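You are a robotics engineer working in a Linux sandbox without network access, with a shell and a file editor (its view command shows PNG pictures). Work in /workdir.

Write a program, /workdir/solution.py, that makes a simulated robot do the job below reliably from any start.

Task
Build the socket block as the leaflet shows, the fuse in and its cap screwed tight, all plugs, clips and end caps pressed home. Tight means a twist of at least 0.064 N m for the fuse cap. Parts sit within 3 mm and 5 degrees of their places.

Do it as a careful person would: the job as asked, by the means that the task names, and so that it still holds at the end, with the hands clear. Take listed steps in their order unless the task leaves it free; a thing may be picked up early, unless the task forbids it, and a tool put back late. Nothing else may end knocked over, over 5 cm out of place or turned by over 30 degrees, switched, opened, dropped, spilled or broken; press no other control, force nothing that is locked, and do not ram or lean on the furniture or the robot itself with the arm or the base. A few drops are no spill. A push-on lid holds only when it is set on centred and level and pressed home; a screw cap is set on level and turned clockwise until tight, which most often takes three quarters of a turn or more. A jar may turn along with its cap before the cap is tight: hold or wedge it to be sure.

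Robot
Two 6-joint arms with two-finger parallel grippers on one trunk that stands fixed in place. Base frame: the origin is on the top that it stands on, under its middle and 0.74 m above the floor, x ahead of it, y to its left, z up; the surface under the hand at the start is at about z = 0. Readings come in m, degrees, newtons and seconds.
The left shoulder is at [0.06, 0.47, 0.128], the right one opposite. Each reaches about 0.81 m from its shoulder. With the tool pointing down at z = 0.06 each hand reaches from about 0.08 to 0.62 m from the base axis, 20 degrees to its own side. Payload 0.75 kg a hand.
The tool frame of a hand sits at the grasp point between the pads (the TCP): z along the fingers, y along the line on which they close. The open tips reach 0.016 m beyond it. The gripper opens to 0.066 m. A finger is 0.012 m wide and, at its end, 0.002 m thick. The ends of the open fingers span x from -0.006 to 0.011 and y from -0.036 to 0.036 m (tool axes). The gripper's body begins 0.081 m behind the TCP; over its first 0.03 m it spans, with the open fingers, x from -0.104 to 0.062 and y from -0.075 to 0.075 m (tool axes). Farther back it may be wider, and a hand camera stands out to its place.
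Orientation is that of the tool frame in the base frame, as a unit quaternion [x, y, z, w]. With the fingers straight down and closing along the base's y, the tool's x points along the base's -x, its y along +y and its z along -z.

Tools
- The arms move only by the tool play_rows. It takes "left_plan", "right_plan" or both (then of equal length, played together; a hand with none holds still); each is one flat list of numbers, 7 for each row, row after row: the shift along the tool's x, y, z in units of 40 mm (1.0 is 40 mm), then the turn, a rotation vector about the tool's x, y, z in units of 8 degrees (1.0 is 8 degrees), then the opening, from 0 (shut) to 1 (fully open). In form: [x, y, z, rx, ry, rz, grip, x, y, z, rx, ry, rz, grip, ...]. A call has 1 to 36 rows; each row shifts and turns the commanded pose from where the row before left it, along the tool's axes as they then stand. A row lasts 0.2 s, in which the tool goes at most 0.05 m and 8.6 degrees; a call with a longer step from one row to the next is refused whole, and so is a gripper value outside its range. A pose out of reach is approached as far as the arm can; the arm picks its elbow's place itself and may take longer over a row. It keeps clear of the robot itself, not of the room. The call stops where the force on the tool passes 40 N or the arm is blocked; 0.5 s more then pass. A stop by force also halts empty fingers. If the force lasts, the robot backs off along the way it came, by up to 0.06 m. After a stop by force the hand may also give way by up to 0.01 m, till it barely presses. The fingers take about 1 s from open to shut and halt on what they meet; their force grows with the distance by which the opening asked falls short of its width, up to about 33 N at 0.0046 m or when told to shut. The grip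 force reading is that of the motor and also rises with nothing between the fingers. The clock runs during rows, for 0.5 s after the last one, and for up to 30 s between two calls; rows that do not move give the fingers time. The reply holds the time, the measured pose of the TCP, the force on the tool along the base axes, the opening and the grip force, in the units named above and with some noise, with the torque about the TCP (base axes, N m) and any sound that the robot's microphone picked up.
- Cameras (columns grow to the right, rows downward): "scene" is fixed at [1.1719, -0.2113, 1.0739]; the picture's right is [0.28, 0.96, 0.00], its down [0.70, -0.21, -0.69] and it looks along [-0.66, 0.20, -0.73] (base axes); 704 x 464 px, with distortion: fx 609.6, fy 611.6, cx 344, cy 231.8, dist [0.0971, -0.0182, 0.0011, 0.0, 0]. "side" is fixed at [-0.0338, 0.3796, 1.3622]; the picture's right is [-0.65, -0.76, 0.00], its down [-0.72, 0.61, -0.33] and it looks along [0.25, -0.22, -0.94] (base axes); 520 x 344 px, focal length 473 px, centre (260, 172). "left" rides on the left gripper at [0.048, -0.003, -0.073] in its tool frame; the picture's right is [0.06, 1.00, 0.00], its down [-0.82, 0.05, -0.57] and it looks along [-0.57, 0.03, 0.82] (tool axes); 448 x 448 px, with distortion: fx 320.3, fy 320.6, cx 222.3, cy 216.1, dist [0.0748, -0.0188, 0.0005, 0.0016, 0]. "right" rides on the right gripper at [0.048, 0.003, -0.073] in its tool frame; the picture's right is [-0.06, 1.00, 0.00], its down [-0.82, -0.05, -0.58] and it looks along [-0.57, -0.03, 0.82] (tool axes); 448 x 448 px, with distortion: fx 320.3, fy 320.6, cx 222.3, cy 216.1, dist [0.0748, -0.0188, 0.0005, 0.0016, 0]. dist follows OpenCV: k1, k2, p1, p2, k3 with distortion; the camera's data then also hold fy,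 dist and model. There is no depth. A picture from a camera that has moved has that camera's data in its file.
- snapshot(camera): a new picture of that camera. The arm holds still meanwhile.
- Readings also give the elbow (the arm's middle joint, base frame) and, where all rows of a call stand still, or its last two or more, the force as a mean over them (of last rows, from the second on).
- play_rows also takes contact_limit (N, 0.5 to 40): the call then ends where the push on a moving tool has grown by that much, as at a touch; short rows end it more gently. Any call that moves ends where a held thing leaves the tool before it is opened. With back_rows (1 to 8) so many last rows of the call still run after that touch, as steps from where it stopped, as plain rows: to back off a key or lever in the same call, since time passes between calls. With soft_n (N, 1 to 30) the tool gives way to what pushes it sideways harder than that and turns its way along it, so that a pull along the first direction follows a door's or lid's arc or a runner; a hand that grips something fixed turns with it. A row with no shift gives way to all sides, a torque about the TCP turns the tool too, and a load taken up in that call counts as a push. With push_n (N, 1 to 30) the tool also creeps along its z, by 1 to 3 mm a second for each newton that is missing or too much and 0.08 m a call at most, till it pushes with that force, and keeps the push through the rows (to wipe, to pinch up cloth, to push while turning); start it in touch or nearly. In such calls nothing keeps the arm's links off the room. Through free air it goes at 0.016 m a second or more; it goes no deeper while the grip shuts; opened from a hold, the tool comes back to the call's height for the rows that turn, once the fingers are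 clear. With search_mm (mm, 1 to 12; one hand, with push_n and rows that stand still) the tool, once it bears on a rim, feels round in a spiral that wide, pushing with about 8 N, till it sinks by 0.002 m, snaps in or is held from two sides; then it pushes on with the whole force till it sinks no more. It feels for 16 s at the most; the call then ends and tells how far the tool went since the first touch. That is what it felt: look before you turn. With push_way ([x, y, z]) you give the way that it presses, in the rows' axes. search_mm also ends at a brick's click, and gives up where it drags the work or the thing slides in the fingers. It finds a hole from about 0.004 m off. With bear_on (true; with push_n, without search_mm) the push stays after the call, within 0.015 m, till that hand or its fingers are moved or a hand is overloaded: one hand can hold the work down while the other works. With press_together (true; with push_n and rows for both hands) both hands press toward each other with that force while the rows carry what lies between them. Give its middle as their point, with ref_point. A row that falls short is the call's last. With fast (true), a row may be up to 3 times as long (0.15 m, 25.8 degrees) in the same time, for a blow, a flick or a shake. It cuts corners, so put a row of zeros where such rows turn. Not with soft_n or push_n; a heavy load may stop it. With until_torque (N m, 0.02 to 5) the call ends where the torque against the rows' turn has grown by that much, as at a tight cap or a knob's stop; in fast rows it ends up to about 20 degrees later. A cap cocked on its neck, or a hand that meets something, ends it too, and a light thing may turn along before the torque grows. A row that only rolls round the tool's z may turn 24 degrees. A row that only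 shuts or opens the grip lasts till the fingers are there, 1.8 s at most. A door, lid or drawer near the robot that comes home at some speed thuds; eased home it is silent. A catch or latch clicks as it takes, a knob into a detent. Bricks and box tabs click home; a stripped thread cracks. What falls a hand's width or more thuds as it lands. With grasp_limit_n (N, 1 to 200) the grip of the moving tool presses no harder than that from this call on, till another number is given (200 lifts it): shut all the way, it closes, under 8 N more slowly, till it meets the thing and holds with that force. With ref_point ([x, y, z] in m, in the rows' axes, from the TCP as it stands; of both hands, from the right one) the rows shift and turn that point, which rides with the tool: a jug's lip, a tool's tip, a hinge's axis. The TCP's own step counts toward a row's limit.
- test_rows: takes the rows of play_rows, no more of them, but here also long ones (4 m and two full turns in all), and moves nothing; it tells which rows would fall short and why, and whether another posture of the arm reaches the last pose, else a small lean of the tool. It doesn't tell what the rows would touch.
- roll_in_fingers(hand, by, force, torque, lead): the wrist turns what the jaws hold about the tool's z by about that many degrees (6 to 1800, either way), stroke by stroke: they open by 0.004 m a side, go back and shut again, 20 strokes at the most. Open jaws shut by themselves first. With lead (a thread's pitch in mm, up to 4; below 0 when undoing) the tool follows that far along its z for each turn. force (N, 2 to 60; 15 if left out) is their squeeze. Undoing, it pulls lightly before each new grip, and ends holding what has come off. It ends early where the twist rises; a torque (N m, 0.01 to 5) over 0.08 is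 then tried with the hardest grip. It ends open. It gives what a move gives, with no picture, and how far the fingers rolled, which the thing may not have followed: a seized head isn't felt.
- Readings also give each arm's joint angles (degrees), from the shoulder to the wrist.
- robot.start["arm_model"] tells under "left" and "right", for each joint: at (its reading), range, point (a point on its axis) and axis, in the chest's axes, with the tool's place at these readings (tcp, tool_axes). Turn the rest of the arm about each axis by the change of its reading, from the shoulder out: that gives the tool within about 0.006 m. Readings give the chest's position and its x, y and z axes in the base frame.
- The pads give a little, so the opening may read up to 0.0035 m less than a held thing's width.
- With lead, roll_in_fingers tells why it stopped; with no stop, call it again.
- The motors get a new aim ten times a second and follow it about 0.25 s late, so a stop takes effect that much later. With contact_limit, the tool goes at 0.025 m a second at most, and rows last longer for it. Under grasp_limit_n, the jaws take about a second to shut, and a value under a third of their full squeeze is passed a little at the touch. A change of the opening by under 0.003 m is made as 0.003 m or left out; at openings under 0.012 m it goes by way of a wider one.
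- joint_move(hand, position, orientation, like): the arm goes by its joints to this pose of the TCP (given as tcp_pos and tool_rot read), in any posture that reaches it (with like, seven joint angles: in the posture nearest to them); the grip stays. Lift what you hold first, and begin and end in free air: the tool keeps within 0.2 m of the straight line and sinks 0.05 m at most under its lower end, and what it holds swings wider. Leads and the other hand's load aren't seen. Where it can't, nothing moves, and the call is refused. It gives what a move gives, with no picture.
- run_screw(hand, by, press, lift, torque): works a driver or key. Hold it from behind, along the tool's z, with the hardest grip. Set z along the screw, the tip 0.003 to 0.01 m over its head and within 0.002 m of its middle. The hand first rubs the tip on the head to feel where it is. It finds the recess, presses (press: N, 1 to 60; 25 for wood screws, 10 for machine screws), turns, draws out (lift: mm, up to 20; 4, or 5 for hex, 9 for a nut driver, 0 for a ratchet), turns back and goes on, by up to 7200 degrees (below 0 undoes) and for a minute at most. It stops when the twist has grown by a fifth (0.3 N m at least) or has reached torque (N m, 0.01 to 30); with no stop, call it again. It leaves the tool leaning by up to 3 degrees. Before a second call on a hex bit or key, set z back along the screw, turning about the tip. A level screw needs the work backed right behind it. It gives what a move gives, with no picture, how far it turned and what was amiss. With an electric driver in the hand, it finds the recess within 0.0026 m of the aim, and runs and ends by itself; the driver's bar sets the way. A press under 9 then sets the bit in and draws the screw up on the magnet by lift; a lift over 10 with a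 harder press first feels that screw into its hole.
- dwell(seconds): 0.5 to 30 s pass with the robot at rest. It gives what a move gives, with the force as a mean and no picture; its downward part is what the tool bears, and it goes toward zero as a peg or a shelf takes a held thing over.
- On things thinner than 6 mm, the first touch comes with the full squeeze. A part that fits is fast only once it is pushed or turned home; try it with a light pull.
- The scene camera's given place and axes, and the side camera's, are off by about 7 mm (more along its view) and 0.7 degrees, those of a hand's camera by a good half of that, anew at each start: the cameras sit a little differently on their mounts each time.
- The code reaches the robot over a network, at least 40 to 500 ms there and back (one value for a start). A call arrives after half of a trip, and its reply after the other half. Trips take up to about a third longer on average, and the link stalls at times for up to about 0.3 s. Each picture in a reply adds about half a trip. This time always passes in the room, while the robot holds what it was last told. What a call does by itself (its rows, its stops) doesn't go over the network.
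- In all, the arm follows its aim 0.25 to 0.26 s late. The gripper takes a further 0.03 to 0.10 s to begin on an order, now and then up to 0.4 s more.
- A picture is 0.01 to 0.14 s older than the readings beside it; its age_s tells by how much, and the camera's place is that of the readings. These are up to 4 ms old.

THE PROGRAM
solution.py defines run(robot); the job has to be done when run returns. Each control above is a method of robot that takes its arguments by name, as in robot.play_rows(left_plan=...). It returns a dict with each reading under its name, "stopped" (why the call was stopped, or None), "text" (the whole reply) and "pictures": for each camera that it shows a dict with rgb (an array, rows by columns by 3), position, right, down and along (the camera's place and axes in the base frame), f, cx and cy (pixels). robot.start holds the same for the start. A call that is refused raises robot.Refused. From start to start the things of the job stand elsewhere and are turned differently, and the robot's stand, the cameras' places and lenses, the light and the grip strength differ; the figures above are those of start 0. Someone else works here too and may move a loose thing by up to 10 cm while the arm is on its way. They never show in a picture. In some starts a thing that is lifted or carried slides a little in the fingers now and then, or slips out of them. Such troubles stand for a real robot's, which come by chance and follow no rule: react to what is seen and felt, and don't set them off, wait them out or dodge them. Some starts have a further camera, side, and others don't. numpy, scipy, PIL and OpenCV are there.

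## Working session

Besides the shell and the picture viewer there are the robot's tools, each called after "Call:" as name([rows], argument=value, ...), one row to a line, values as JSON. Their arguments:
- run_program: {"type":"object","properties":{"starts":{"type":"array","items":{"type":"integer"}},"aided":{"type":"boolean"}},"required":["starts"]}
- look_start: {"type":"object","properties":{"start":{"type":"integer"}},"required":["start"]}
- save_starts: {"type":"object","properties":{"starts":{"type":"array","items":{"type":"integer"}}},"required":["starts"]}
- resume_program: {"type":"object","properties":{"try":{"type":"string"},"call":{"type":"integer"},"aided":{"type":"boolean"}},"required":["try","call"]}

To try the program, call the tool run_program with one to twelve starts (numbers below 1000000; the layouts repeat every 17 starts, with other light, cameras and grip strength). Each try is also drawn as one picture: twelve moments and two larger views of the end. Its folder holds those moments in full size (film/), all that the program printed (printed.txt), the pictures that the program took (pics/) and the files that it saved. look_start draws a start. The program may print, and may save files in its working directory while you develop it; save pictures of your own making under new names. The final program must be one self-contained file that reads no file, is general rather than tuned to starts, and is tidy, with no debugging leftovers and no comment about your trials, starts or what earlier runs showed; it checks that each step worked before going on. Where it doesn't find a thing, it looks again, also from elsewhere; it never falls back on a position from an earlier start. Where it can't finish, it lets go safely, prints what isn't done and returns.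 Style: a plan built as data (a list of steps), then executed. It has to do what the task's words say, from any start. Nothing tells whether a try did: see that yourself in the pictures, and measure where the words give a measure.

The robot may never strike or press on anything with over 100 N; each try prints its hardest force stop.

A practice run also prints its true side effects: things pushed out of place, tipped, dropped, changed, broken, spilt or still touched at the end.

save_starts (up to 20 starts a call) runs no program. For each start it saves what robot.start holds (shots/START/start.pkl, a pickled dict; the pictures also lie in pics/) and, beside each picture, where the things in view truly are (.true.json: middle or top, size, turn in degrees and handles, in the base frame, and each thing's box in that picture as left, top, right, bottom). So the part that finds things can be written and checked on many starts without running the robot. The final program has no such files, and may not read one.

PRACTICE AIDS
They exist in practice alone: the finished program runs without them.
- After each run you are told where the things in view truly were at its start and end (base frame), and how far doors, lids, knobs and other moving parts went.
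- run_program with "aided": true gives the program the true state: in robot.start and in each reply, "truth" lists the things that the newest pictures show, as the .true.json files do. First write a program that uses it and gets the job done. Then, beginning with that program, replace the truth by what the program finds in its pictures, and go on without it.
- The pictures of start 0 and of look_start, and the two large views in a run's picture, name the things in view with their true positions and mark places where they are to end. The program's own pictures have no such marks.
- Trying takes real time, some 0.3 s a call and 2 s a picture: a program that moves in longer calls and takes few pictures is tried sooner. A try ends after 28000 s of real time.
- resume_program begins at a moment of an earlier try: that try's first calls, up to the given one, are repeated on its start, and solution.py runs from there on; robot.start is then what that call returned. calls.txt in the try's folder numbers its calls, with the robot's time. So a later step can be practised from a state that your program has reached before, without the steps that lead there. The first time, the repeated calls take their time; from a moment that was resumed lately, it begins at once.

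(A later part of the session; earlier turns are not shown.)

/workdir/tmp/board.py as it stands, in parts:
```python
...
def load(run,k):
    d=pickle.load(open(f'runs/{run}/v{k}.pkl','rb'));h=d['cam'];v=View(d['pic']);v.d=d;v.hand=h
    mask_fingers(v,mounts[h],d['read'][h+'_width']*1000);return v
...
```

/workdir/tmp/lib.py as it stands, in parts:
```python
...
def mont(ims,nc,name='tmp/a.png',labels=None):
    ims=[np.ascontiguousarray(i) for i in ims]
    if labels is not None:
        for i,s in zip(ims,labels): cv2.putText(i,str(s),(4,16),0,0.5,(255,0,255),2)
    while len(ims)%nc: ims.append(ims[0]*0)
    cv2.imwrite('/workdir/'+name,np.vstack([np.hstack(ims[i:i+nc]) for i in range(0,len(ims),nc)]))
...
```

```bash
cd /workdir; cat tmp/lib.py tmp/board.py tmp/parts2.py
```

```text
import glob,pickle,json,time,sys,os
for f in sorted(glob.glob('/workdir/src/*.py')): exec(compile(open(f).read(),f,'exec'))
np.set_printoptions(precision=2,suppress=True,linewidth=170)
def draw(view,traces,scale=2,gamma=0.8,crop=None):
    im=(255*(np.clip(view.image,0,255)/255)**gamma).astype(np.uint8)[:,:,::-1]
    im=cv2.resize(im,None,fx=scale,fy=scale,interpolation=cv2.INTER_CUBIC)
    for t in traces:
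        for p,o,s in zip(t.pixels,t.offset,t.strength):
            c=(0,255,0) if s>0 and abs(o)<0.8 else (0,255,255) if s>0 and abs(o)<2 else (0,0,255)
            q=(p+0.5)*scale-0.5
            cv2.circle(im,(int(round(q[0]*8)),int(round(q[1]*8))),8 if scale>=2 else 5,c,-1,cv2.LINE_AA,3)
    if crop is not None:
        c,r=crop; im=cv2.getRectSubPix(im,(int(2*r*scale),int(2*r*scale)),(float(c[0]*scale),float(c[1]*scale)))
    return im
def mont(ims,nc,name='tmp/a.png',labels=None):
    ims=[np.ascontiguousarray(i) for i in ims]
    if labels is not None:
        for i,s in zip(ims,labels): cv2.putText(i,str(s),(4,16),0,0.5,(255,0,255),2)
    while len(ims)%nc: ims.append(ims[0]*0)
    cv2.imwrite('/workdir/'+name,np.vstack([np.hstack(ims[i:i+nc]) for i in range(0,len(ims),nc)]))
class Counted:
    """makes Shape.count repeatable for finite differences"""
    def __init__(s,build): s.build=build; s.counts=None
    def __call__(s,P,fresh=False):
        orig=Shape.count
        if fresh or s.counts is None:
            s.counts=[]
            def c(self,l): n=orig(self,l); s.counts.append(n); return n
        else:
            it=iter(s.counts)
            def c(self,l): return next(it)
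        Shape.count=c
        try: return s.build(P)
        finally: Shape.count=orig
def bundle(build,P,sig,terms,spans=(5,3,2),blockers=lambda v:(),verbose=True):
    """build(P)->{name:shape}; terms: (view,camnode,shape name,body node). Optimises P and the nodes."""
    B=Counted(build); names=[k for k in P if sig.get(k,sig['*'])>0]; P0=dict(P); P=dict(P)
    nodes=list({id(n):n for t in terms for n in (t[1],t[3]) if n.info is not None}.values())
    m=len(names); slot={id(n):np.arange(m+6*i,m+6*i+6) for i,n in enumerate(nodes)}; N=m+6*len(nodes)
    byview={}
    for t in terms: byview.setdefault(id(t[0]),[]).append(t)
    for span in spans:
        S=B(P,True); D={k:B({**P,k:P[k]+0.05}) for k in names}
        dep={n:[k for k in names if not(np.array_equal(D[k][n].p,S[n].p) and np.array_equal(D[k][n].radius,S[n].radius))] for n in S}
        data=[]
        for view,cam,n,body in terms:
            tr=Trace(view,cam.T,S[n],body.T,[(S[t[2]],t[3].T) for t in byview[id(view)] if t[3] is not body or t[2]!=n]+list(blockers(view))).search(span)
            if not len(tr.index): data.append(None); continue
            miss,Jb,Jc=tr.equations(cam.T,body.T); eye=apply(inv(body.T),cam.T[:3,3]); gl=Jb[:,:3]@body.T[:3,:3]
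            Js=[((D[k][n].facing(eye)[0][tr.index]-tr.local)*gl).sum(1)/0.05 for k in dep[n]]
            Js=[np.where(abs(j)>30,0,j) for j in Js]
            J=[np.array(Js).T.reshape(len(miss),-1)]; idx=[np.array([names.index(k) for k in dep[n]],int)]
            for nd,JJ in ((body,Jb),(cam,Jc)):
                if id(nd) in slot: J.append(JJ); idx.append(slot[id(nd)])
            data.append((tr,miss,np.hstack(J),np.concatenate(idx)))
        x=np.zeros(N)
        for sc in (0.7,0.4,0.3,0.3):
            H=np.zeros((N,N)); b=np.zeros(N)
            for i,k in enumerate(names): w=1/sig.get(k,sig['*'])**2; H[i,i]+=w; b[i]+=w*(P0[k]-P[k])
            for nd in nodes: s=slot[id(nd)]; H[np.ix_(s,s)]+=nd.info; b[s]+=nd.info@gap(nd.prior,nd.T)
            for d in data:
                if d is None: continue
                tr,miss,J,idx=d; r=miss+J@x[idx]; w=tr.weight*tr.strength/(1+(r/(sc*span))**2)**2
                H[np.ix_(idx,idx)]+=(J.T*w)@J; b[idx]-=J.T@(w*miss)
            x=np.linalg.solve(H,b)
        for i,k in enumerate(names): P[k]+=x[i]
        for nd in nodes: nd.T=moved(nd.T,x[slot[id(nd)]])
        if verbose: print('span',span,'share',round(sum(d[0].support() for d in data if d)/sum(d[0].weight.sum() for d in data if d),3),flush=True)
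    sd=np.sqrt(np.diag(np.linalg.inv(H)))
    if verbose: print(' '.join(f'{k}={P[k]:.2f}'+(f'(±{sd[i]:.1f})' if sd[i]>0.25 else '') for i,k in enumerate(names)))
    return P,[d[0] if d else None for d in data]
def tool_read(r,h): return pose(Rotation.from_quat(r[h+'_tool_rot']).as_matrix(),1000*np.array(r[h+'_tcp_pos']))
exec(open('/workdir/tmp/lib.py').read())
FING=dict(xn=8.0,xf=-1.9,zt=16.0,yo=2.0,ax=13.6,ay=14.0,cx=-20.3,cy=5.05)
def mask_fingers(v,mount,w):
    for s in (-1,1):
        pts=np.array([(8.0,0,16),(8.0,2,16),(13.6,14,-12),(15,80,-12),(-40,80,-50),(-27.5,7,-55),(-1.9,0,16)],float)
        pts[:,1]=s*(pts[:,1]+w/2)
        dense=np.concatenate([np.linspace(a,b,8) for a,b in zip(pts,np.roll(pts,-1,0))])
        px=np.round(v.project(dense,mount)[0]).astype(np.int32)
        cv2.fillPoly(v.free,[px],0); cv2.polylines(v.free,[px],True,0,7)
P=dict(xc=315,yc=32.5,L=174,zf=14,wf=29.5,wi=23,sw=16,s0=4.7,s1=13.7,wl=19.7,zl=28,xs=62,zs=14,xh=48,yh=76,rh=3.5,pw=32,p0=2,p1=68,pz=14,
 bx0=205,bx1=528,by0=-387,by1=456,hx=14,hy=14,hz=22,hh=4,cx0=248,cx1=308,ux=17,uy=13,uz=22,uhx=7,uhy=3.5,ex=26,ey=14,ez=18,ehx=16,ehy=4.5,qx=23.5,qy=23.5,qz=32,qh=11,q1=341,q2=428,fx=13,fz=22,fh=4,u3=405,u2=350,u1=295)
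def build(P):
    g=type('o',(),P);S=Shape(2.5);xc,yc=g.xc,g.yc
    S.box((g.bx0,g.by0,0),(g.bx1,g.by1,10),weight=0.6,foot=0)
    S.box((xc-g.wf,yc-g.L,10),(xc+g.wf,yc+g.L,g.zf),foot=0.0)
    Lw=g.L-g.wl
    for s in (-1,1):
        a,b=sorted((xc+s*g.wi,xc+s*g.wf)); S.rect(a,b,yc-Lw,yc+Lw,g.zl); S.block((a,yc-Lw,g.zl-3),(b,yc+Lw,g.zl)); a,b=sorted((xc+s*(g.wf-3),xc+s*g.wf)); S.block((a,yc-Lw,10),(b,yc+Lw,g.zl))
        a,b=sorted((yc+s*(g.L-g.s0),yc+s*(g.L-g.s1))); S.rect(xc-g.sw,xc+g.sw,a,b,g.zf)
        S.circle(xc+g.xh,yc+s*g.yh,g.zs,g.rh)
    S.box((xc+g.wf,yc-Lw,10),(xc+g.xs,yc+Lw,g.zs),foot=0)
    S.box((xc-g.pw,yc-g.L-g.p1,10),(xc+g.pw,yc-g.L-g.p0,g.pz),foot=0)
    def holder(x,y,hx,hy,z,a,b):
        S.box((x-hx,y-hy,10),(x+hx,y+hy,z),foot=0.0); S.rect(x-a,x+a,y-b,y+b,z)
    for x in (g.cx0,g.cx1): holder(x,-340,g.hx,g.hy,g.hz,g.hh,g.hh)
    holder(375,-340,g.fx,g.fx,g.fz,g.fh,g.fh)
    for x in (240,g.u1,g.u2,g.u3): holder(x,-265,g.ux,g.uy,g.uz,g.uhx,g.uhy)
    for x in (260,355): holder(x,300,g.ex,g.ey,g.ez,g.ehx,g.ehy)
    for x in (255,g.q1,g.q2): holder(x,390,g.qx,g.qy,g.qz,g.qh,g.qh)
    return {'b':S.done()}
mounts={k[1]:shift(-0.5)@v for k,v in pickle.load(open('tmp/mounts.pkl','rb')).items() if k[0]==0}
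def load(run,k):
    d=pickle.load(open(f'runs/{run}/v{k}.pkl','rb'));h=d['cam'];v=View(d['pic']);v.d=d;v.hand=h
    mask_fingers(v,mounts[h],d['read'][h+'_width']*1000);return v
if __name__=='__main__':
    S=build(P)['b'];views=[];t=time.time()
    for k in list(range(60))+list(range(66,126)):
        v=load('005_start0',k);v.k=k
        tcp=(v.read@inv(mounts[v.hand]))[:3,3]
        cov=carried(spread(10,10,8,3,3,3),tcp,v.read[:3,3])
        n=find_camera(v,v.read,cov,[(S,np.eye(4))],radius=50); v.node=Node(n.T,cov,v.read); v.share=n.share; v.sup=n.support; views.append(v)
    print(time.time()-t); print([round(v.share,2) for v in views])
    good=[v for v in views if v.share>0.25 and v.sup>40]
    P,tr=bundle(build,P,{'*':5},[(v,v.node,'b',Node(np.eye(4))) for v in good],(8,6,5,4,3,3,2))
    pickle.dump((P,{v.k:v.node.T for v in good}),open('tmp/board.pkl','wb'))
    ii=np.linspace(0,len(good)-1,9).astype(int)
    mont([draw(good[i],[tr[i]],1) for i in ii],3,labels=[good[i].k for i in ii])
__name__='x'
exec(open('/workdir/tmp/board.py').read())
P,T=pickle.load(open('tmp/board2.pkl','rb')); P['s0']=4.6
P.update(c0=106,c1=142,cz=15,cfx=70.6,cnx=40,cex=182,
 mx=25,my=21,mfz=10,mfy=25,mfx=25,ox=-4,oy=6.35,ol=4,ow=1.3,gx=8,gr=3,ub=11.5,uw=2.8,ul=6.7,lx=-11.5,lw=4.6,ll=6.5,vx=12.5,vw=2.8,vl=7.7,
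 r0=-21,r1=-8,ry=11,rz=3,nx=8,nr=6.5,nz=5,nh=3.5,
 tr=3,pb=16,pw2=3.2,pbx=6.35,pby=4,pgy=-8,pgr=2.4,dz=2.5,dr=14,mr=4,cr=3,er=2,et=7,etx=4,ety=15,
 kp=7,kr=3,kw=2.5,sr=2,ax=9,ay=6,az=20,ac=9,acx=6,acy=4,wx=11,wy=5,wz=25,fr=10.5,fl=9.5)
P,T,_=pickle.load(open('tmp/parts.pkl','rb')); P.update(az=17,ac=9,ax=9,ay=6,wz=22,wx=13,wy=5.5,kz=13.5,kb=13.5,pl=20,tx=18,ty=16,tz=31,mx2=21,my2=20,cx=16,cy=15,cz2=29,ecx=9,ecy=29,ecz=19.5,kx=9,ky=11)
board_build=build
def build(P):
    g=type('o',(),P);out=board_build(P);S=out['b'];xc,yc=g.xc,g.yc
    for s in (-1,1):
        a,b=sorted((yc+s*g.c0,yc+s*g.c1)); S.box((xc+g.cfx-10,a,10),(xc+g.cfx,b,g.cz),foot=0); S.box((xc-g.cnx,a,10),(xc-g.cnx+10,b,g.cz),foot=0)
    S.box((xc-g.pw,yc+g.cex-12,10),(xc+g.pw,yc+g.cex,g.cz),foot=0);S.done()
    def module():
        return Shape().box((-g.mx,-g.my,-20+g.mfz),(g.mx,g.my,20),foot=0).box((-g.mfx,-g.mfy,-20),(g.mfx,g.mfy,-20+g.mfz),foot=0.5)
    S=module()
    for s in (-1,1): S.rect(g.ox-g.ol,g.ox+g.ol,s*g.oy-g.ow,s*g.oy+g.ow,20)
    out['outlet']=S.circle(g.gx,0,20,g.gr).done()
    S=module()
    for s in (-1,1): S.rect(s*g.ub-g.uw,s*g.ub+g.uw,-g.ul,g.ul,20)
    out['blue']=S.done()
    out['green']=module().rect(g.lx-g.lw,g.lx+g.lw,-g.ll,g.ll,20).rect(g.vx-g.vw,g.vx+g.vw,-g.vl,g.vl,20).done()
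    out['switch']=module().box((g.r0,-g.ry,20),(g.r1,g.ry,20+g.rz)).rod(g.nx,0,20,20+g.nz,g.nr).circle(g.nx,0,20+g.nz,g.nh).done()
    def plug(x,y,h,top,r):
        S=Shape().box((-x,-y,20-h),(x,y,h-top),r)
        for s in (-1,1): S.box((s*g.pbx-0.75,g.pby-g.pw2,20-h-g.pb),(s*g.pbx+0.75,g.pby+g.pw2,20-h),weight=0.5)
        return S.rod(0,g.pgy,20-h-g.pl,20-h,g.pgr,0.5,(1,0))
    out['tester']=plug(g.tx,g.ty,31,31-g.tz,g.tr).done()
    out['timer']=plug(g.mx2,g.my2,29,g.dz,g.mr).rod(0,0,29-g.dz,29,g.dr).done()
    out['charger']=plug(g.cx,g.cy,29,29-g.cz2,g.cr).done()
    out['endcap']=Shape().box((-g.ecx,-g.ecy,-19.5+g.et),(g.ecx,g.ecy,g.ecz),g.er).box((-g.etx,-g.ety,-19.5),(g.etx,g.ety,-19.5+g.et)).done()
    S=Shape(1.5).box((-9,-11,-13.5+g.kp),(9,11,13.5)).rod(0,0,-g.kb,-13.5+g.kp,g.kr,1,(1,0))
    for s in (-1,1):
        c=[(s*9,-11+g.kw,-13.5+g.kp+g.kw),(s*9,11-g.kw,-13.5+g.kp+g.kw),(s*9,11-g.kw,13.5-g.kw),(s*9,-11+g.kw,13.5-g.kw)]
        for a,b in zip(c,c[1:]+c[:1]): S.edge(a,b,s*EX)
    out['clip']=S.done()
    out['purple']=Shape().box((-9,-4.5,-15.5),(9,4.5,24.5),g.sr).done()
    out['pink']=Shape().box((-12,-5,-12.5),(12,5,21.5),g.sr).done()
    out['teal']=Shape().box((-g.ax,-g.ay,-g.az),(g.ax,g.ay,g.az),g.sr).box((-g.acx,-g.acy,-g.az-g.ac),(g.acx,g.acy,-g.az)).done()
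    out['white']=Shape().box((-g.wx,-g.wy,0),(g.wx,g.wy,2*g.wz),g.sr).done()
    out['cap']=Shape(1.5).rod(0,0,-g.fl,g.fl,g.fr).done()
    out['fuse']=Shape(1.5).rod(0,0,-16,16,3).done()
    return out
views=[]
for k in T:
    v=load('005_start0',k);v.pose=T[k];v.k=k;views.append(v)
S=build(P)
def up(c,yaw): return [pose(rot(EZ,yaw),c)]
def lying(c,rolls=(0,90,180,270)): return [pose(rot(EZ,y)@rot(EY,90)@rot(EZ,r),c) for y in range(0,360,15) for r in rolls]
things=[('switch',up((494,-8,30),64.5)),('outlet',up((466,309,30),180)),('outlet',up((428,-96,30),93)),('outlet',up((470,75,30),-90)),('blue',up((463,-199,30),-109)),('green',up((470,155,30),-90)),
('fuse',up((375,-340,28),0)),('cap',up((518,-344,19.5),0)),('purple',up((240,-265,41.5),0)),('pink',up((295,-265,38.5),0)),('white',up((405,-265,26),0)),
('endcap',lying((411,308,19),(0,))),('clip',lying((371,-309,19),(0,))),('timer',lying((488,391,30),(90,270))),('charger',lying((402,430,25),(90,270))),
('tester',[pose(rot(EZ,y)@rot(EY,33)@rot(EZ,r),(297,376,37)) for y in (0,90,180,270) for r in (0,90,180,270)]),('teal',[p for x in (425,432,440) for y in (-365,-372,-380,-388) for p in lying((x,y,16),(90,))[::1] if abs(p[1,2])>0.9 and p[1,2]>0])]
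B=Node(np.eye(4));nodes=[]
def seen(c,n=None):
    vs=[v for v in views if v.shows(v.project(c)[0]) and v.project(c)[1]>30]; vs.sort(key=lambda v:norm(v.pose[:3,3]-c)); return vs[:n]
for name,cands in things:
    vs=seen(cands[0][:3,3],6)
    sc=[sum(Trace(v,v.pose,S[name],c).search(5).support(3) for v in vs) for c in cands]; best=None
    for i in np.argsort(sc)[::-1][:8]:
        n=Node(cands[i],spread(3,3,1,2,2,8)); fit([(v,Node(v.pose),S[name],n) for v in vs],(8,6,4,3),[(S['b'],np.eye(4))])
        if best is None or n.support>best.support: best=n
    if name in('teal','white'): print(name,len(seen(best.T[:3,3])),round(best.share,2),best.T[:3,3],best.T[:3,2],best.T[:3,0])
    nodes.append((name,Node(best.T,spread(3,3,1,1,1,8))))
terms=[]
for v in views:
    v.node=Node(v.pose,spread(3,3,3,1,1,1)); terms.append((v,v.node,'b',B))
    for name,n in nodes:
        px,d=v.project(n.T[:3,3])
        if d>30 and (abs(px-224)<300).all(): terms.append((v,v.node,name,n))
P,tr=bundle(build,P,{'*':3},terms,(7,5,4,3,3,2,2))
pickle.dump((P,{v.k:v.node.T for v in views},[(a,n.T) for a,n in nodes]),open('tmp/parts2.pkl','wb'))
ims=[]
for name,n in nodes[:1]+nodes[6:]:
    v=min(seen(n.T[:3,3]),key=lambda v:norm(v.pose[:3,3]-n.T[:3,3])+200*(1-v.shows(v.project(apply(n.T,S[name].p))[0]).mean())**0.5); ims.append(cv2.resize(draw(v,[t for t,term in zip(tr,terms) if t and term[0] is v and term[3] is n],3,0.6,(v.project(n.T[:3,3])[0],max(45,320*S[name].reach/v.project(n.T[:3,3])[1]))),(336,336)))
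mont(ims,4)
```

```bash
cd /workdir; cat tmp/fingers.py tmp/err4.py tmp/base.py; python3 -c "
import pickle
d=pickle.load(open('tmp/parts2.pkl','rb'))
print(type(d), len(d))
for x in (d if isinstance(d,(list,tuple)) else d.values()):
    s=str(x); print(s[:2500]); print('---')
" | head -80
```

```text
exec(open('/workdir/tmp/lib.py').read())
P=dict(xn=6,xf=-4.5,zt=16,yo=1,ax=14,ay=18,cx=-10,cy=2,zt2=16)
def build(P):
    g=type('o',(),P);out={}
    for s in (-1,1):
        S=Shape(1.0); n=-EZ+EX
        S.edge((g.xn,s*g.yo,g.zt),(g.ax,s*g.ay,-12),n).edge((g.xn,0,g.zt),(g.xf,0,g.zt2),n).edge((g.xf,0,g.zt2),(g.cx,s*g.cy,-35),n)
        out[s]=S.done()
    return out
import copy
def maskview(v):
    m=copy.copy(v); g=v.image.max(2); m.image=cv2.GaussianBlur(np.repeat((g>82)[:,:,None],3,2).astype(np.float32)*200,(0,0),1.0); return m
P=dict(xn=6,xf=-4.5,zt=16,yo=1,ax=12,ay=14,cx=-20,cy=4,zt2=16)
S=build(P);terms=[];cams={}
def bodies(w): return [(s,Node(shift(0,s*w/2))) for s in (-1,1)]
for s in range(17):
    st=pickle.load(open(f'/workdir/shots/{s}/start.pkl','rb'))
    for h in HANDS:
        v=View(st['pictures'][h]); M=inv(tool_read(st,h))@v.read; cov=spread(3,3,3,.25,.25,.25)
        best=None;mv=maskview(v)
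        for dx,dy,dz in itertools.product((-4,0,4),repeat=3):
            n=Node(shift(dx,dy,dz)@M,cov,M); fit([(mv,n,S[k],b) for k,b in bodies(st[h+'_width']*1000)],(20,14,10,7,4))
            if best is None or n.support>best.support: best=n
        cams[s,h]=n=Node(best.T,cov,M); terms+=[(v,n,k,b) for k,b in bodies(st[h+'_width']*1000)]
for k in (61,62,63,127,128,129):
    d=pickle.load(open(f'runs/005_start0/v{k}.pkl','rb'));h=d['cam'];v=View(d['pic'])
    terms+=[(v,cams[0,h],k,b) for k,b in bodies(d['read'][h+'_width']*1000)]
P,tr=bundle(build,P,{'*':5,'zt':0.2},terms,(4,3,3,2,2))
G=np.array([gap(n.T,n.prior) for n in cams.values()]);print(G.mean(0),G.std(0));print(G[:4]); print(np.mean([n.prior[:3,3] for (s,h),n in cams.items() if h=='left'],0),np.mean([n.prior[:3,3] for (s,h),n in cams.items() if h=='right'],0))
mont([draw(terms[i][0],[t for t in tr[i:i+2] if t],1) for i in (0,6,20,68,72,78)],3)
pickle.dump({k:n.T for k,n in cams.items()},open('tmp/mounts.pkl','wb'))
exec(open('/workdir/tmp/lib.py').read())
out=pickle.load(open('tmp/err.pkl','rb'))
def torque(d):
    pts,F=d['pts'],d['F']; ms=[(1,0.8,(pts[1]+pts[2])/2),(2,0.7,(pts[2]+pts[4])/2),(5,0.9,F[:3,3]-130*F[:3,2])]
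    return np.array([sum(m*9.81*np.cross((c-pts[j])/1000,-EZ)@d['dirs'][j] for i,m,c in ms if i>=j) for j in range(6)])
def blocks(d):
    J=d['J'];R=d['rd'][:3,:3];tau=torque(d);q=d['q']
    return dict(off=J,tool=np.block([[R,0*R],[0*R,R]]),base=carried_M(d['rd'][:3,3]),flex=J*tau,gain=J*np.radians(q-[45,10,100,0,75,0]),back=J*np.sign(d['dq']),gsign=J*np.tanh(tau/0.05),
      sin=np.c_[J*np.sin(np.radians(q)),J*np.cos(np.radians(q))],fk=gap(d['F'],d['rd'])[:,None])
def carried_M(p):
    M=np.eye(6);M[:3,3:]=np.radians(np.cross(np.eye(3),p-[300,0,0])).T;return M
for h in HANDS:
    D=out[h];B=[blocks(d) for d in D]
    for use in (['off'],['off','tool','base'],['off','tool','base','back'],['off','tool','base','flex'],['off','tool','base','gain'],['off','tool','base','flex','gsign'],['off','tool','base','flex','back'],['off','tool','base','flex','back','gsign','gain','fk']):
        A=[np.hstack([b[u] for u in use]) for b in B];W=[np.linalg.inv(d['C']+spread(.2,.2,.2,.05,.05,.05)) for d in D];n=A[0].shape[1];w=np.ones(len(D))
        pr=np.concatenate([{'tool':[1,1,1,4,4,4],'base':[.3,.3,.3,9,9,9]}.get(u,[0.1]*B[0][u].shape[1]) for u in use])
        for it in range(5):
            x=np.linalg.solve(sum(wi*a.T@ww@a for a,ww,wi in zip(A,W,w))+np.diag(pr),sum(wi*a.T@ww@d['e'] for a,ww,d,wi in zip(A,W,D,w)))
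            r=np.array([d['e']-a@x for a,d in zip(A,D)]);chi=np.array([ri@ww@ri for ri,ww in zip(r,W)]);w=1/(1+chi/(2*np.median(chi)))
        good=np.array([np.sqrt(np.diag(d['C']))[:3].max()<0.45 for d in D])
        print(h,use[3:] or use,'chi',round(np.median(chi),1),'n',good.sum(),'mad',1.5*np.median(abs(r[good]),0))
        if len(use)>4 and 'back' in use: print({u:x[6*i:6*i+6] for i,u in enumerate(use)})
import numpy as np, time, pickle
from scipy.spatial.transform import Rotation as Rot
import cv2
DOWN=np.array([[-1,0,0],[0,1,0],[0,0,-1.]])
def rows(p0,R0,p1,R1,g,step=0.04,ang=8):
    rv=Rot.from_matrix(R0.T@R1).as_rotvec()
    n=int(max(1,np.ceil(np.linalg.norm(p1-p0)/step),np.ceil(np.degrees(np.linalg.norm(rv))/ang)))
    out=[];R=R0.copy()
    for i in range(n):
        d=R.T@(p1-p0)/n
        out+=list(d/0.04)+list(np.degrees(rv)/n/8)+[g]
        R=R@Rot.from_rotvec(rv/n).as_matrix()
    return [float(x) for x in out]
def frame(yaw,pitch):
    z=np.array([np.cos(np.radians(yaw))*np.cos(np.radians(pitch)),np.sin(np.radians(yaw))*np.cos(np.radians(pitch)),-np.sin(np.radians(pitch))])
    y=np.cross(z,[0,0,1.]);y/=np.linalg.norm(y)
    return np.c_[np.cross(y,z),y,z]
def E(ax,a): return Rot.from_euler(ax,a,degrees=True).as_matrix()
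class X:
    def __init__(s,robot):
        s.r=robot;st=robot.start;s.k=0;s.log=[]
        s.cmd={h:(np.array(st[h+'_tcp_pos']),Rot.from_quat(st[h+'_tool_rot']).as_matrix()) for h in('left','right')}
    def upd(s,h,r,p,R):
        s.last=r
        extra=[l for l in r['text'].split('\n') if not l.startswith(('left','right','chest','time')) or 'reach' in l]
        if extra: print('   ',extra); s.cmd[h]=(np.array(r[h+'_tcp_pos']),Rot.from_quat(r[h+'_tool_rot']).as_matrix())
        else: s.cmd[h]=(np.array(p),R)
    def go(s,h,p,R,g=1,**kw):
        r=s.r.play_rows(**{h+'_plan':rows(*s.cmd[h],np.array(p),R,g)},**kw); s.upd(h,r,p,R); return r
    def jm(s,h,p,R):
        r=s.r.joint_move(hand=h,position=list(map(float,p)),orientation=list(Rot.from_matrix(R).as_quat())); s.upd(h,r,p,R); return r
    def snap(s,h):
        r=s.r.snapshot(camera=h)
        cv2.imwrite(f'v{s.k}.png',r['pictures'][h]['rgb'][:,:,::-1])
        pickle.dump(dict(cam=h,pic=r['pictures'][h],read={k:v for k,v in s.last.items() if k!='pictures'},truth=r.get('truth'),cmd=s.cmd.get(h)),open(f'v{s.k}.pkl','wb'))
        s.k+=1
    def look(s,h,tgt,dist,yaw,lean=0):
        # camera axis through tgt; yaw = heading of the camera, lean = tool lean (negative: camera more vertical)
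        R=E('z',yaw)@E('y',-lean)@DOWN
        cam=np.array([0.048,0,-0.073]);ax=np.array([-0.57,0,0.82])
        p=np.array(tgt)-R@(cam+ax*dist)
        s.go(h,p,R); s.snap(h); return p
<class 'tuple'> 3
{'xc': np.float64(314.96398928132027), 'yc': np.float64(35.15654347054622), 'L': np.float64(168.90392077270826), 'zf': np.float64(17.986791374600532), 'wf': np.float64(28.788280644230927), 'wi': np.float64(21.431883807642986), 'sw': np.float64(15.510337942794646), 's0': np.float64(4.507995032322744), 's1': np.float64(13.344342616508355), 'wl': np.float64(18.4795876514276), 'zl': np.float64(31.510402997914664), 'xs': np.float64(60.107475171947264), 'zs': np.float64(18.216270818675618), 'xh': np.float64(46.95415134726493), 'yh': np.float64(75.01438607290343), 'rh': np.float64(3.910742756582136), 'pw': np.float64(31.873128276114265), 'p0': np.float64(1.3314168504976427), 'p1': np.float64(66.06093927851045), 'pz': np.float64(17.992574292865722), 'bx0': np.float64(205.26500057359198), 'bx1': np.float64(524.3291663942996), 'by0': np.float64(-384.37943433857816), 'by1': np.float64(454.55448437050325), 'hx': np.float64(13.896374932607777), 'hy': np.float64(13.887557323990302), 'hz': np.float64(20.164908175844825), 'hh': np.float64(4.282432109906147), 'cx0': np.float64(249.974167119233), 'cx1': np.float64(309.9597358514785), 'ux': np.float64(16.906512602023504), 'uy': np.float64(12.935498162794145), 'uz': np.float64(26.172797755639273), 'uhx': np.float64(6.867056502356433), 'uhy': np.float64(4.643012414011387), 'ex': np.float64(25.94894526139635), 'ey': np.float64(13.989308875993775), 'ez': np.float64(20.26311563428866), 'ehx': np.float64(15.77998144549802), 'ehy': np.float64(4.775852703670852), 'qx': np.float64(22.951328194026033), 'qy': np.float64(22.994238275997102), 'qz': np.float64(33.1744049427169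), 'qh': np.float64(9.479048540593304), 'q1': np.float64(340.0367615531139), 'q2': np.float64(424.88023852712774), 'fx': np.float64(11.915294460561416), 'fz': np.float64(26.188271934440653), 'fh': np.float64(3.886824644538192), 'u3': np.float64(404.9849365179077), 'u2': np.float64(350.0016039998822), 'u1': np.float64(294.9530397277908), 'c0': np.float64(107.18068160364068), 'c1': np.float64(142.88342482511476), 'cz': np.float64(16.083324702154954), 'cfx': np.float64(70.85332504432195), 'cnx': np.float64(40.05722865102012), 'cex': np.float64(181.85094217703835), 'mx': np.float64(24.616632740392095), 'my': np.float64(20.742048541103337), 'mfz': np.float64(9.90314943451641), 'mfy': np.float64(24.822364251689557), 'mfx': np.float64(24.334434877002998), 'ox': np.float64(-4.174835820087395), 'oy': np.float64(6.315937199473687), 'ol': np.float64(3.772321038567552), 'ow': np
---
{0: array([[-1.39561250e-01,  7.95223109e-01,  5.90036325e-01,
         3.33010610e+02],
       [ 9.90166621e-01,  1.06279519e-01,  9.09655215e-02,
        -1.50302492e+02],
       [ 9.62910805e-03,  5.96929536e-01, -8.02235881e-01,
         1.85146105e+02],
       [ 0.00000000e+00,  0.00000000e+00,  0.00000000e+00,
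         1.00000000e+00]]), 1: array([[ 8.19910730e-01,  4.70588425e-01,  3.26025963e-01,
         2.54693989e+02],
       [ 5.71729569e-01, -7.02439981e-01, -4.23914347e-01,
        -2.47563199e+02],
       [ 2.95244861e-02,  5.33970605e-01, -8.44987395e-01,
         1.74618853e+02],
       [ 0.00000000e+00,  0.00000000e+00,  0.00000000e+00,
         1.00000000e+00]]), 2: array([[-9.92873596e-02,  8.28300199e-01,  5.51417084e-01,
         3.50385051e+02],
       [ 9.88657205e-01,  1.44874061e-01, -3.96035065e-02,
        -2.87957320e+02],
       [-1.12689625e-01,  5.41230345e-01, -8.33289123e-01,
         2.19804893e+02],
       [ 0.00000000e+00,  0.00000000e+00,  0.00000000e+00,
         1.00000000e+00]]), 3: array([[-9.90592225e-01,  1.03638697e-01,  8.93647777e-02,
         3.73241785e+02],
       [ 1.34983785e-01,  8.47383106e-01,  5.13537974e-01,
        -1.62466128e+02],
       [-2.25037964e-02,  5.20769520e-01, -8.53400660e-01,
         2.06504066e+02],
       [ 0.00000000e+00,  0.00000000e+00,  0.00000000e+00,
         1.00000000e+00]]), 4: array([[-9.98693824e-01,  1.10253320e-02,  4.98907666e-02,
         2.80382738e+02],
       [ 4.14816562e-02,  7.45052352e-01,  6.65714853e-01,
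        -8.29219681e+01],
       [-2.98315058e-02,  6.66914864e-01, -7.44536531e-01,
         1.54814088e+02],
       [ 0.00000000e+00,  0.00000000e+00,  0.00000000e+00,
         1.00000000e+00]]), 5: array([[-3.10541832e-01,  8.50478730e-01,  4.24558241e-01,
         3.66699021e+02],
       [ 9.50025030e-01,  2.62711137e-01,  1.68627700e-01,
        -1.84099862e+02],
       [ 3.18780936e-02,  4.55706910e-01, -8.89558879e-01,
         2.20343622e+02],
       [ 0.00000000e+00,  0.00000000e+00,  0.00000000e+00,
         1.00000000e+00]]), 6: array([[ 5.40725734e-01,  6.37323981e-01,  5.49029894e-01,
         3.07485862e+02],
       [ 8.41197293e-01, -4.10970572e-01, -3.51411872e-01,
         4.36378244e+01],
       [ 1.67191590e-03,  6.51859902e-01, -7.58337571e-01,
         1.66425902e+02],
       [ 0.00000000e+00,  0.00000000e+00,  0.00000000e+00,
         1.00000000e+00]]), 7: array([[ 8.80969930e-01,  2.96989972e-01,  3.68359795e-01,
         1.85323600e+0
---
[('switch', array([[ 4.31486885e-01, -9.02090499e-01, -7.19718521e-03,
         4.94123439e+02],
       [ 9.02108942e-01,  4.31506306e-01, -1.32852680e-03,
        -7.93721297e+00],
       [ 4.30408221e-03, -5.91940325e-03,  9.99973217e-01,
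         2.97590605e+01],
       [ 0.00000000e+00,  0.00000000e+00,  0.00000000e+00,
         1.00000000e+00]])), ('outlet', array([[-9.99915677e-01,  7.65597447e-03, -1.04892939e-02,
         4.65950798e+02],
       [-7.62919099e-03, -9.99967540e-01, -2.59104955e-03,
         3.09091725e+02],
       [-1.05087905e-02, -2.51080624e-03,  9.99941629e-01,
         3.00352290e+01],
       [ 0.00000000e+00,  0.00000000e+00,  0.00000000e+00,
         1.00000000e+00]])), ('outlet', array([[-5.53289753e-02, -9.98467188e-01,  1.40659213e-03,
         4.28053633e+02],
       [ 9.98467437e-01, -5.53271615e-02,  1.29729597e-03,
        -9.59170090e+01],
       [-1.21748471e-03,  1.47621449e-03,  9.99998169e-01,
         2.99397550e+01],
       [ 0.00000000e+00,  0.00000000e+00,  0.00000000e+00,
         1.00000000e+00]])), ('outlet', array([[-1.89675282e-03,  9.99997127e-01,  1.46569792e-03,
         4.69920288e+02],
       [-9.99998199e-01, -1.89684941e-03,  6.45068149e-05,
         7.51423621e+01],
```

View /workdir/start0/pics/000_scene.png

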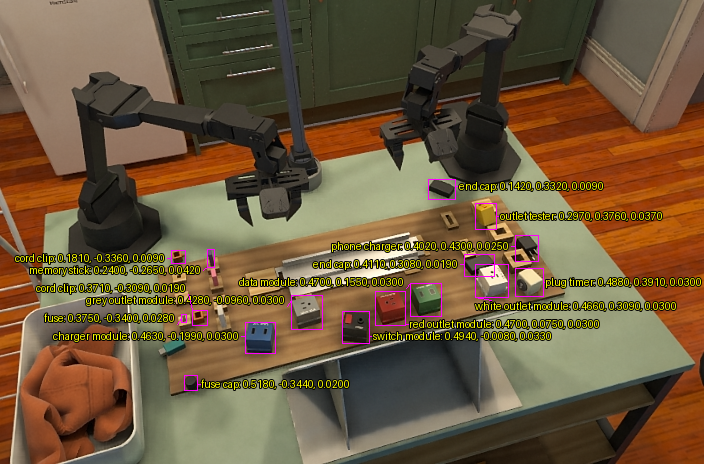

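```bash
cd /workdir; python3 -c "
import pickle
P,T,N=pickle.load(open('tmp/parts2.pkl','rb'))
print(' '.join(f'{k}={float(v):.1f}' for k,v in P.items()))
st=pickle.load(open('shots/0/start.pkl','rb'))
print(st['arm_model']['left'])
print(st.keys())
"; head -40 tmp/all.txt; ls runs/005_start0 | head -5; cat tmp/mont.py
```

```text
xc=315.0 yc=35.2 L=168.9 zf=18.0 wf=28.8 wi=21.4 sw=15.5 s0=4.5 s1=13.3 wl=18.5 zl=31.5 xs=60.1 zs=18.2 xh=47.0 yh=75.0 rh=3.9 pw=31.9 p0=1.3 p1=66.1 pz=18.0 bx0=205.3 bx1=524.3 by0=-384.4 by1=454.6 hx=13.9 hy=13.9 hz=20.2 hh=4.3 cx0=250.0 cx1=310.0 ux=16.9 uy=12.9 uz=26.2 uhx=6.9 uhy=4.6 ex=25.9 ey=14.0 ez=20.3 ehx=15.8 ehy=4.8 qx=23.0 qy=23.0 qz=33.2 qh=9.5 q1=340.0 q2=424.9 fx=11.9 fz=26.2 fh=3.9 u3=405.0 u2=350.0 u1=295.0 c0=107.2 c1=142.9 cz=16.1 cfx=70.9 cnx=40.1 cex=181.9 mx=24.6 my=20.7 mfz=9.9 mfy=24.8 mfx=24.3 ox=-4.2 oy=6.3 ol=3.8 ow=1.3 gx=7.8 gr=2.9 ub=12.0 uw=2.8 ul=6.8 lx=-12.0 lw=4.3 ll=6.5 vx=11.8 vw=2.3 vl=8.0 r0=-20.8 r1=-8.1 ry=10.9 rz=3.6 nx=10.2 nr=6.6 nz=5.2 nh=3.3 tr=3.4 pb=15.8 pw2=3.1 pbx=6.4 pby=3.8 pgy=-7.4 pgr=1.2 dz=3.7 dr=13.7 mr=4.7 cr=2.9 er=2.6 et=6.9 etx=3.5 ety=14.9 kp=7.6 kr=2.9 kw=3.6 sr=2.2 ax=9.4 ay=8.0 az=16.7 ac=10.8 acx=4.6 acy=3.9 wx=13.0 wy=5.5 wz=22.7 fr=10.4 fl=9.1 kz=13.5 kb=13.3 pl=19.0 tx=17.9 ty=16.1 tz=30.9 mx2=21.1 my2=19.8 cx=15.9 cy=14.8 cz2=28.5 ecx=9.0 ecy=28.8 ecz=19.1 kx=9.0 ky=11.0
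{'at': [50.24, 8.99, 0.0, 68.89, -0.01, 102.83, 50.15], 'range': [[-175.0, 175.0], [-104.0, 70.0], [0.0, 0.0], [2.0, 178.0], [-175.0, 175.0], [-105.0, 126.0], [-175.0, 175.0]], 'point': [[0.06, 0.47, -0.048], [0.06, 0.47, 0.0], [0.06, 0.47, 0.0], [0.1276, 0.3887, 0.287], [0.2527, 0.2384, 0.329], [0.3152, 0.1632, 0.35], [0.3144, 0.1643, 0.2453]], 'axis': [[0.0, 0.0, -1.0], [0.7687, 0.6396, 0.0], [0.0, 0.0, 0.0], [0.7687, 0.6396, 0.0], [-0.6253, 0.7516, -0.2099], [0.7687, 0.6396, 0.0002], [0.0078, -0.0097, 0.9999]], 'slides': [False, False, False, False, False, False, False], 'tcp': [0.3137, 0.1652, 0.1503], 'tool_axes': [[-1.0, 0.0008, 0.007], [0.0008, 1.0, 0.0097], [-0.007, 0.0097, -0.9999]]}
dict_keys(['stopped', 'text', 'time', 'left_tcp_pos', 'left_tool_rot', 'left_ft_force', 'left_moment', 'left_width', 'left_gripper_force', 'left_joint angles', 'left_elbow', 'right_tcp_pos', 'right_tool_rot', 'right_ft_force', 'right_moment', 'right_width', 'right_gripper_force', 'right_joint angles', 'right_elbow', 'chest position', 'chest axes', 'pictures', 'arm_model'])
--- start 0
  charger module         [0.463, -0.199, 0.03] [0.05, 0.05, 0.04] yaw -109.0 tilt 0 [0.01, 0.05] 
  cord clip              [0.181, -0.336, 0.009] [0.018, 0.022, 0.027] yaw 78.0 tilt 90 [0.0, 0.018] 
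  cord clip              [0.371, -0.309, 0.019] [0.018, 0.022, 0.027] yaw 72.0 tilt 90 [0.01, 0.028] 
  data module            [0.47, 0.155, 0.03] [0.05, 0.05, 0.04] yaw -90.0 tilt 0 [0.01, 0.05] 
  end cap                [0.142, 0.332, 0.009] [0.018, 0.058, 0.039] yaw 130.0 tilt 90 [0.0, 0.018] 
  end cap                [0.411, 0.308, 0.019] [0.018, 0.058, 0.039] yaw 10.0 tilt 90 [0.01, 0.028] 
  fuse                   [0.375, -0.34, 0.028] [0.006, 0.006, 0.032] yaw -90.0 tilt 0 [0.012, 0.044] 
  fuse cap               [0.518, -0.344, 0.02] [0.021, 0.021, 0.019] yaw 7.0 tilt 0 [0.01, 0.029] 
  grey outlet module     [0.428, -0.096, 0.03] [0.05, 0.05, 0.04] yaw 93.0 tilt 0 [0.01, 0.05] 
  memory stick           [0.24, -0.265, 0.042] [0.018, 0.009, 0.049] yaw 0.0 tilt 0 [0.017, 0.066] 
  outlet tester          [0.297, 0.376, 0.037] [0.036, 0.032, 0.062] yaw 179.0 tilt 33 [-0.001, 0.075] 
  phone charger          [0.402, 0.43, 0.025] [0.032, 0.03, 0.058] yaw -86.0 tilt 90 [0.01, 0.04] 
  plug timer             [0.488, 0.391, 0.03] [0.042, 0.04, 0.058] yaw 14.0 tilt 90 [0.01, 0.05] 
  red outlet module      [0.47, 0.075, 0.03] [0.05, 0.05, 0.04] yaw -90.0 tilt 0 [0.01, 0.05] 
  switch module          [0.494, -0.008, 0.033] [0.05, 0.05, 0.045] yaw 65.0 tilt 0 [0.01, 0.055] 
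  white outlet module    [0.466, 0.309, 0.03] [0.05, 0.05, 0.04] yaw -180.0 tilt 0 [0.01, 0.05] 
--- start 1
  charger module         [0.408, -0.218, 0.03] [0.05, 0.05, 0.04] yaw 12.0 tilt 0 [0.01, 0.05] 
  cord clip              [0.177, -0.383, 0.009] [0.018, 0.022, 0.027] yaw 128.0 tilt 90 [0.0, 0.018] 
  cord clip              [0.372, -0.311, 0.019] [0.018, 0.022, 0.027] yaw -59.0 tilt 90 [0.01, 0.028] 
  data module            [0.443, 0.157, 0.03] [0.05, 0.05, 0.04] yaw -116.0 tilt 0 [0.01, 0.05] 
  end cap                [0.174, 0.323, 0.013] [0.018, 0.058, 0.039] yaw 154.0 tilt 71 [-0.002, 0.027] 
  end cap                [0.364, 0.248, 0.019] [0.018, 0.058, 0.039] yaw -111.0 tilt 90 [0.01, 0.028] 
  fuse                   [0.375, -0.34, 0.028] [0.006, 0.006, 0.032] yaw -90.0 tilt 0 [0.012, 0.044] 
  fuse cap               [0.479, -0.327, 0.02] [0.021, 0.021, 0.019] yaw -59.0 tilt 0 [0.01, 0.029] 
  grey outlet module     [0.484, -0.167, 0.03] [0.05, 0.05, 0.04] yaw -25.0 tilt 0 [0.01, 0.05] 
  memory stick           [0.24, -0.265, 0.042] [0.018, 0.009, 0.049] yaw 0.0 tilt 0 [0.017, 0.066] 
  outlet tester          [0.283, 0.349, 0.026] [0.036, 0.032, 0.062] yaw -78.0 tilt 90 [0.01, 0.042] 
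  phone charger          [0.479, 0.443, 0.025] [0.032, 0.03, 0.058] yaw -69.0 tilt 90 [0.01, 0.04] 
  plug timer             [0.386, 0.36, 0.03] [0.042, 0.04, 0.058] yaw -13.0 tilt 90 [0.01, 0.05] 
  red outlet module      [0.47, 0.075, 0.03] [0.05, 0.05, 0.04] yaw -90.0 tilt 0 [0.01, 0.05] 
  switch module          [0.471, -0.047, 0.033] [0.05, 0.05, 0.045] yaw 99.0 tilt 0 [0.01, 0.055] 
  white outlet module    [0.485, 0.313, 0.03] [0.05, 0.05, 0.04] yaw -178.0 tilt 0 [0.01, 0.05] 
--- start 2
  charger module         [0.392, -0.186, 0.03] [0.05, 0.05, 0.04] yaw -176.0 tilt 0 [0.01, 0.05] 
  cord clip              [0.187, -0.391, 0.009] [0.018, 0.022, 0.027] yaw 92.0 tilt 90 [0.0, 0.018] 
  cord clip              [0.321, -0.376, 0.019] [0.018, 0.022, 0.027] yaw -159.0 tilt 90 [0.01, 0.028] 
  data module            [0.489, 0.185, 0.03] [0.05, 0.05, 0.04] yaw -179.0 tilt 0 [0.01, 0.05] 
  end cap                [0.188, 0.328, 0.012] [0.018, 0.058, 0.039] yaw -175.0 tilt 98 [0.0, 0.024] 
calls.txt
film
film.png
pics
printed.txt
import cv2,numpy as np,sys,glob
d=sys.argv[1]; idx=eval(sys.argv[2]); nc=int(sys.argv[3]) if len(sys.argv)>3 else 3
flip=len(sys.argv)>4 and sys.argv[4]=='f'
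ims=[cv2.imread(f'{d}/v{s}.png') for s in idx]
if flip: ims=[np.ascontiguousarray(i[::-1,::-1]) for i in ims]
for i,s in zip(ims,idx): cv2.putText(i,str(s),(5,20),0,0.7,(0,255,255),2)
while len(ims)%nc: ims.append(ims[0]*0)
cv2.imwrite('tmp/a.png',np.vstack([np.hstack(ims[i:i+nc]) for i in range(0,len(ims),nc)]))
```

```bash
cd /workdir; python3 - <<'E'
exec(open('tmp/lib.py').read())
ks=[0,2,5,8,12,20,30,40,66,70,80,90]
mont([cv2.imread(f'runs/005_start0/v{k}.png') for k in ks],4,labels=ks)
E
```

```text
(no output)
```

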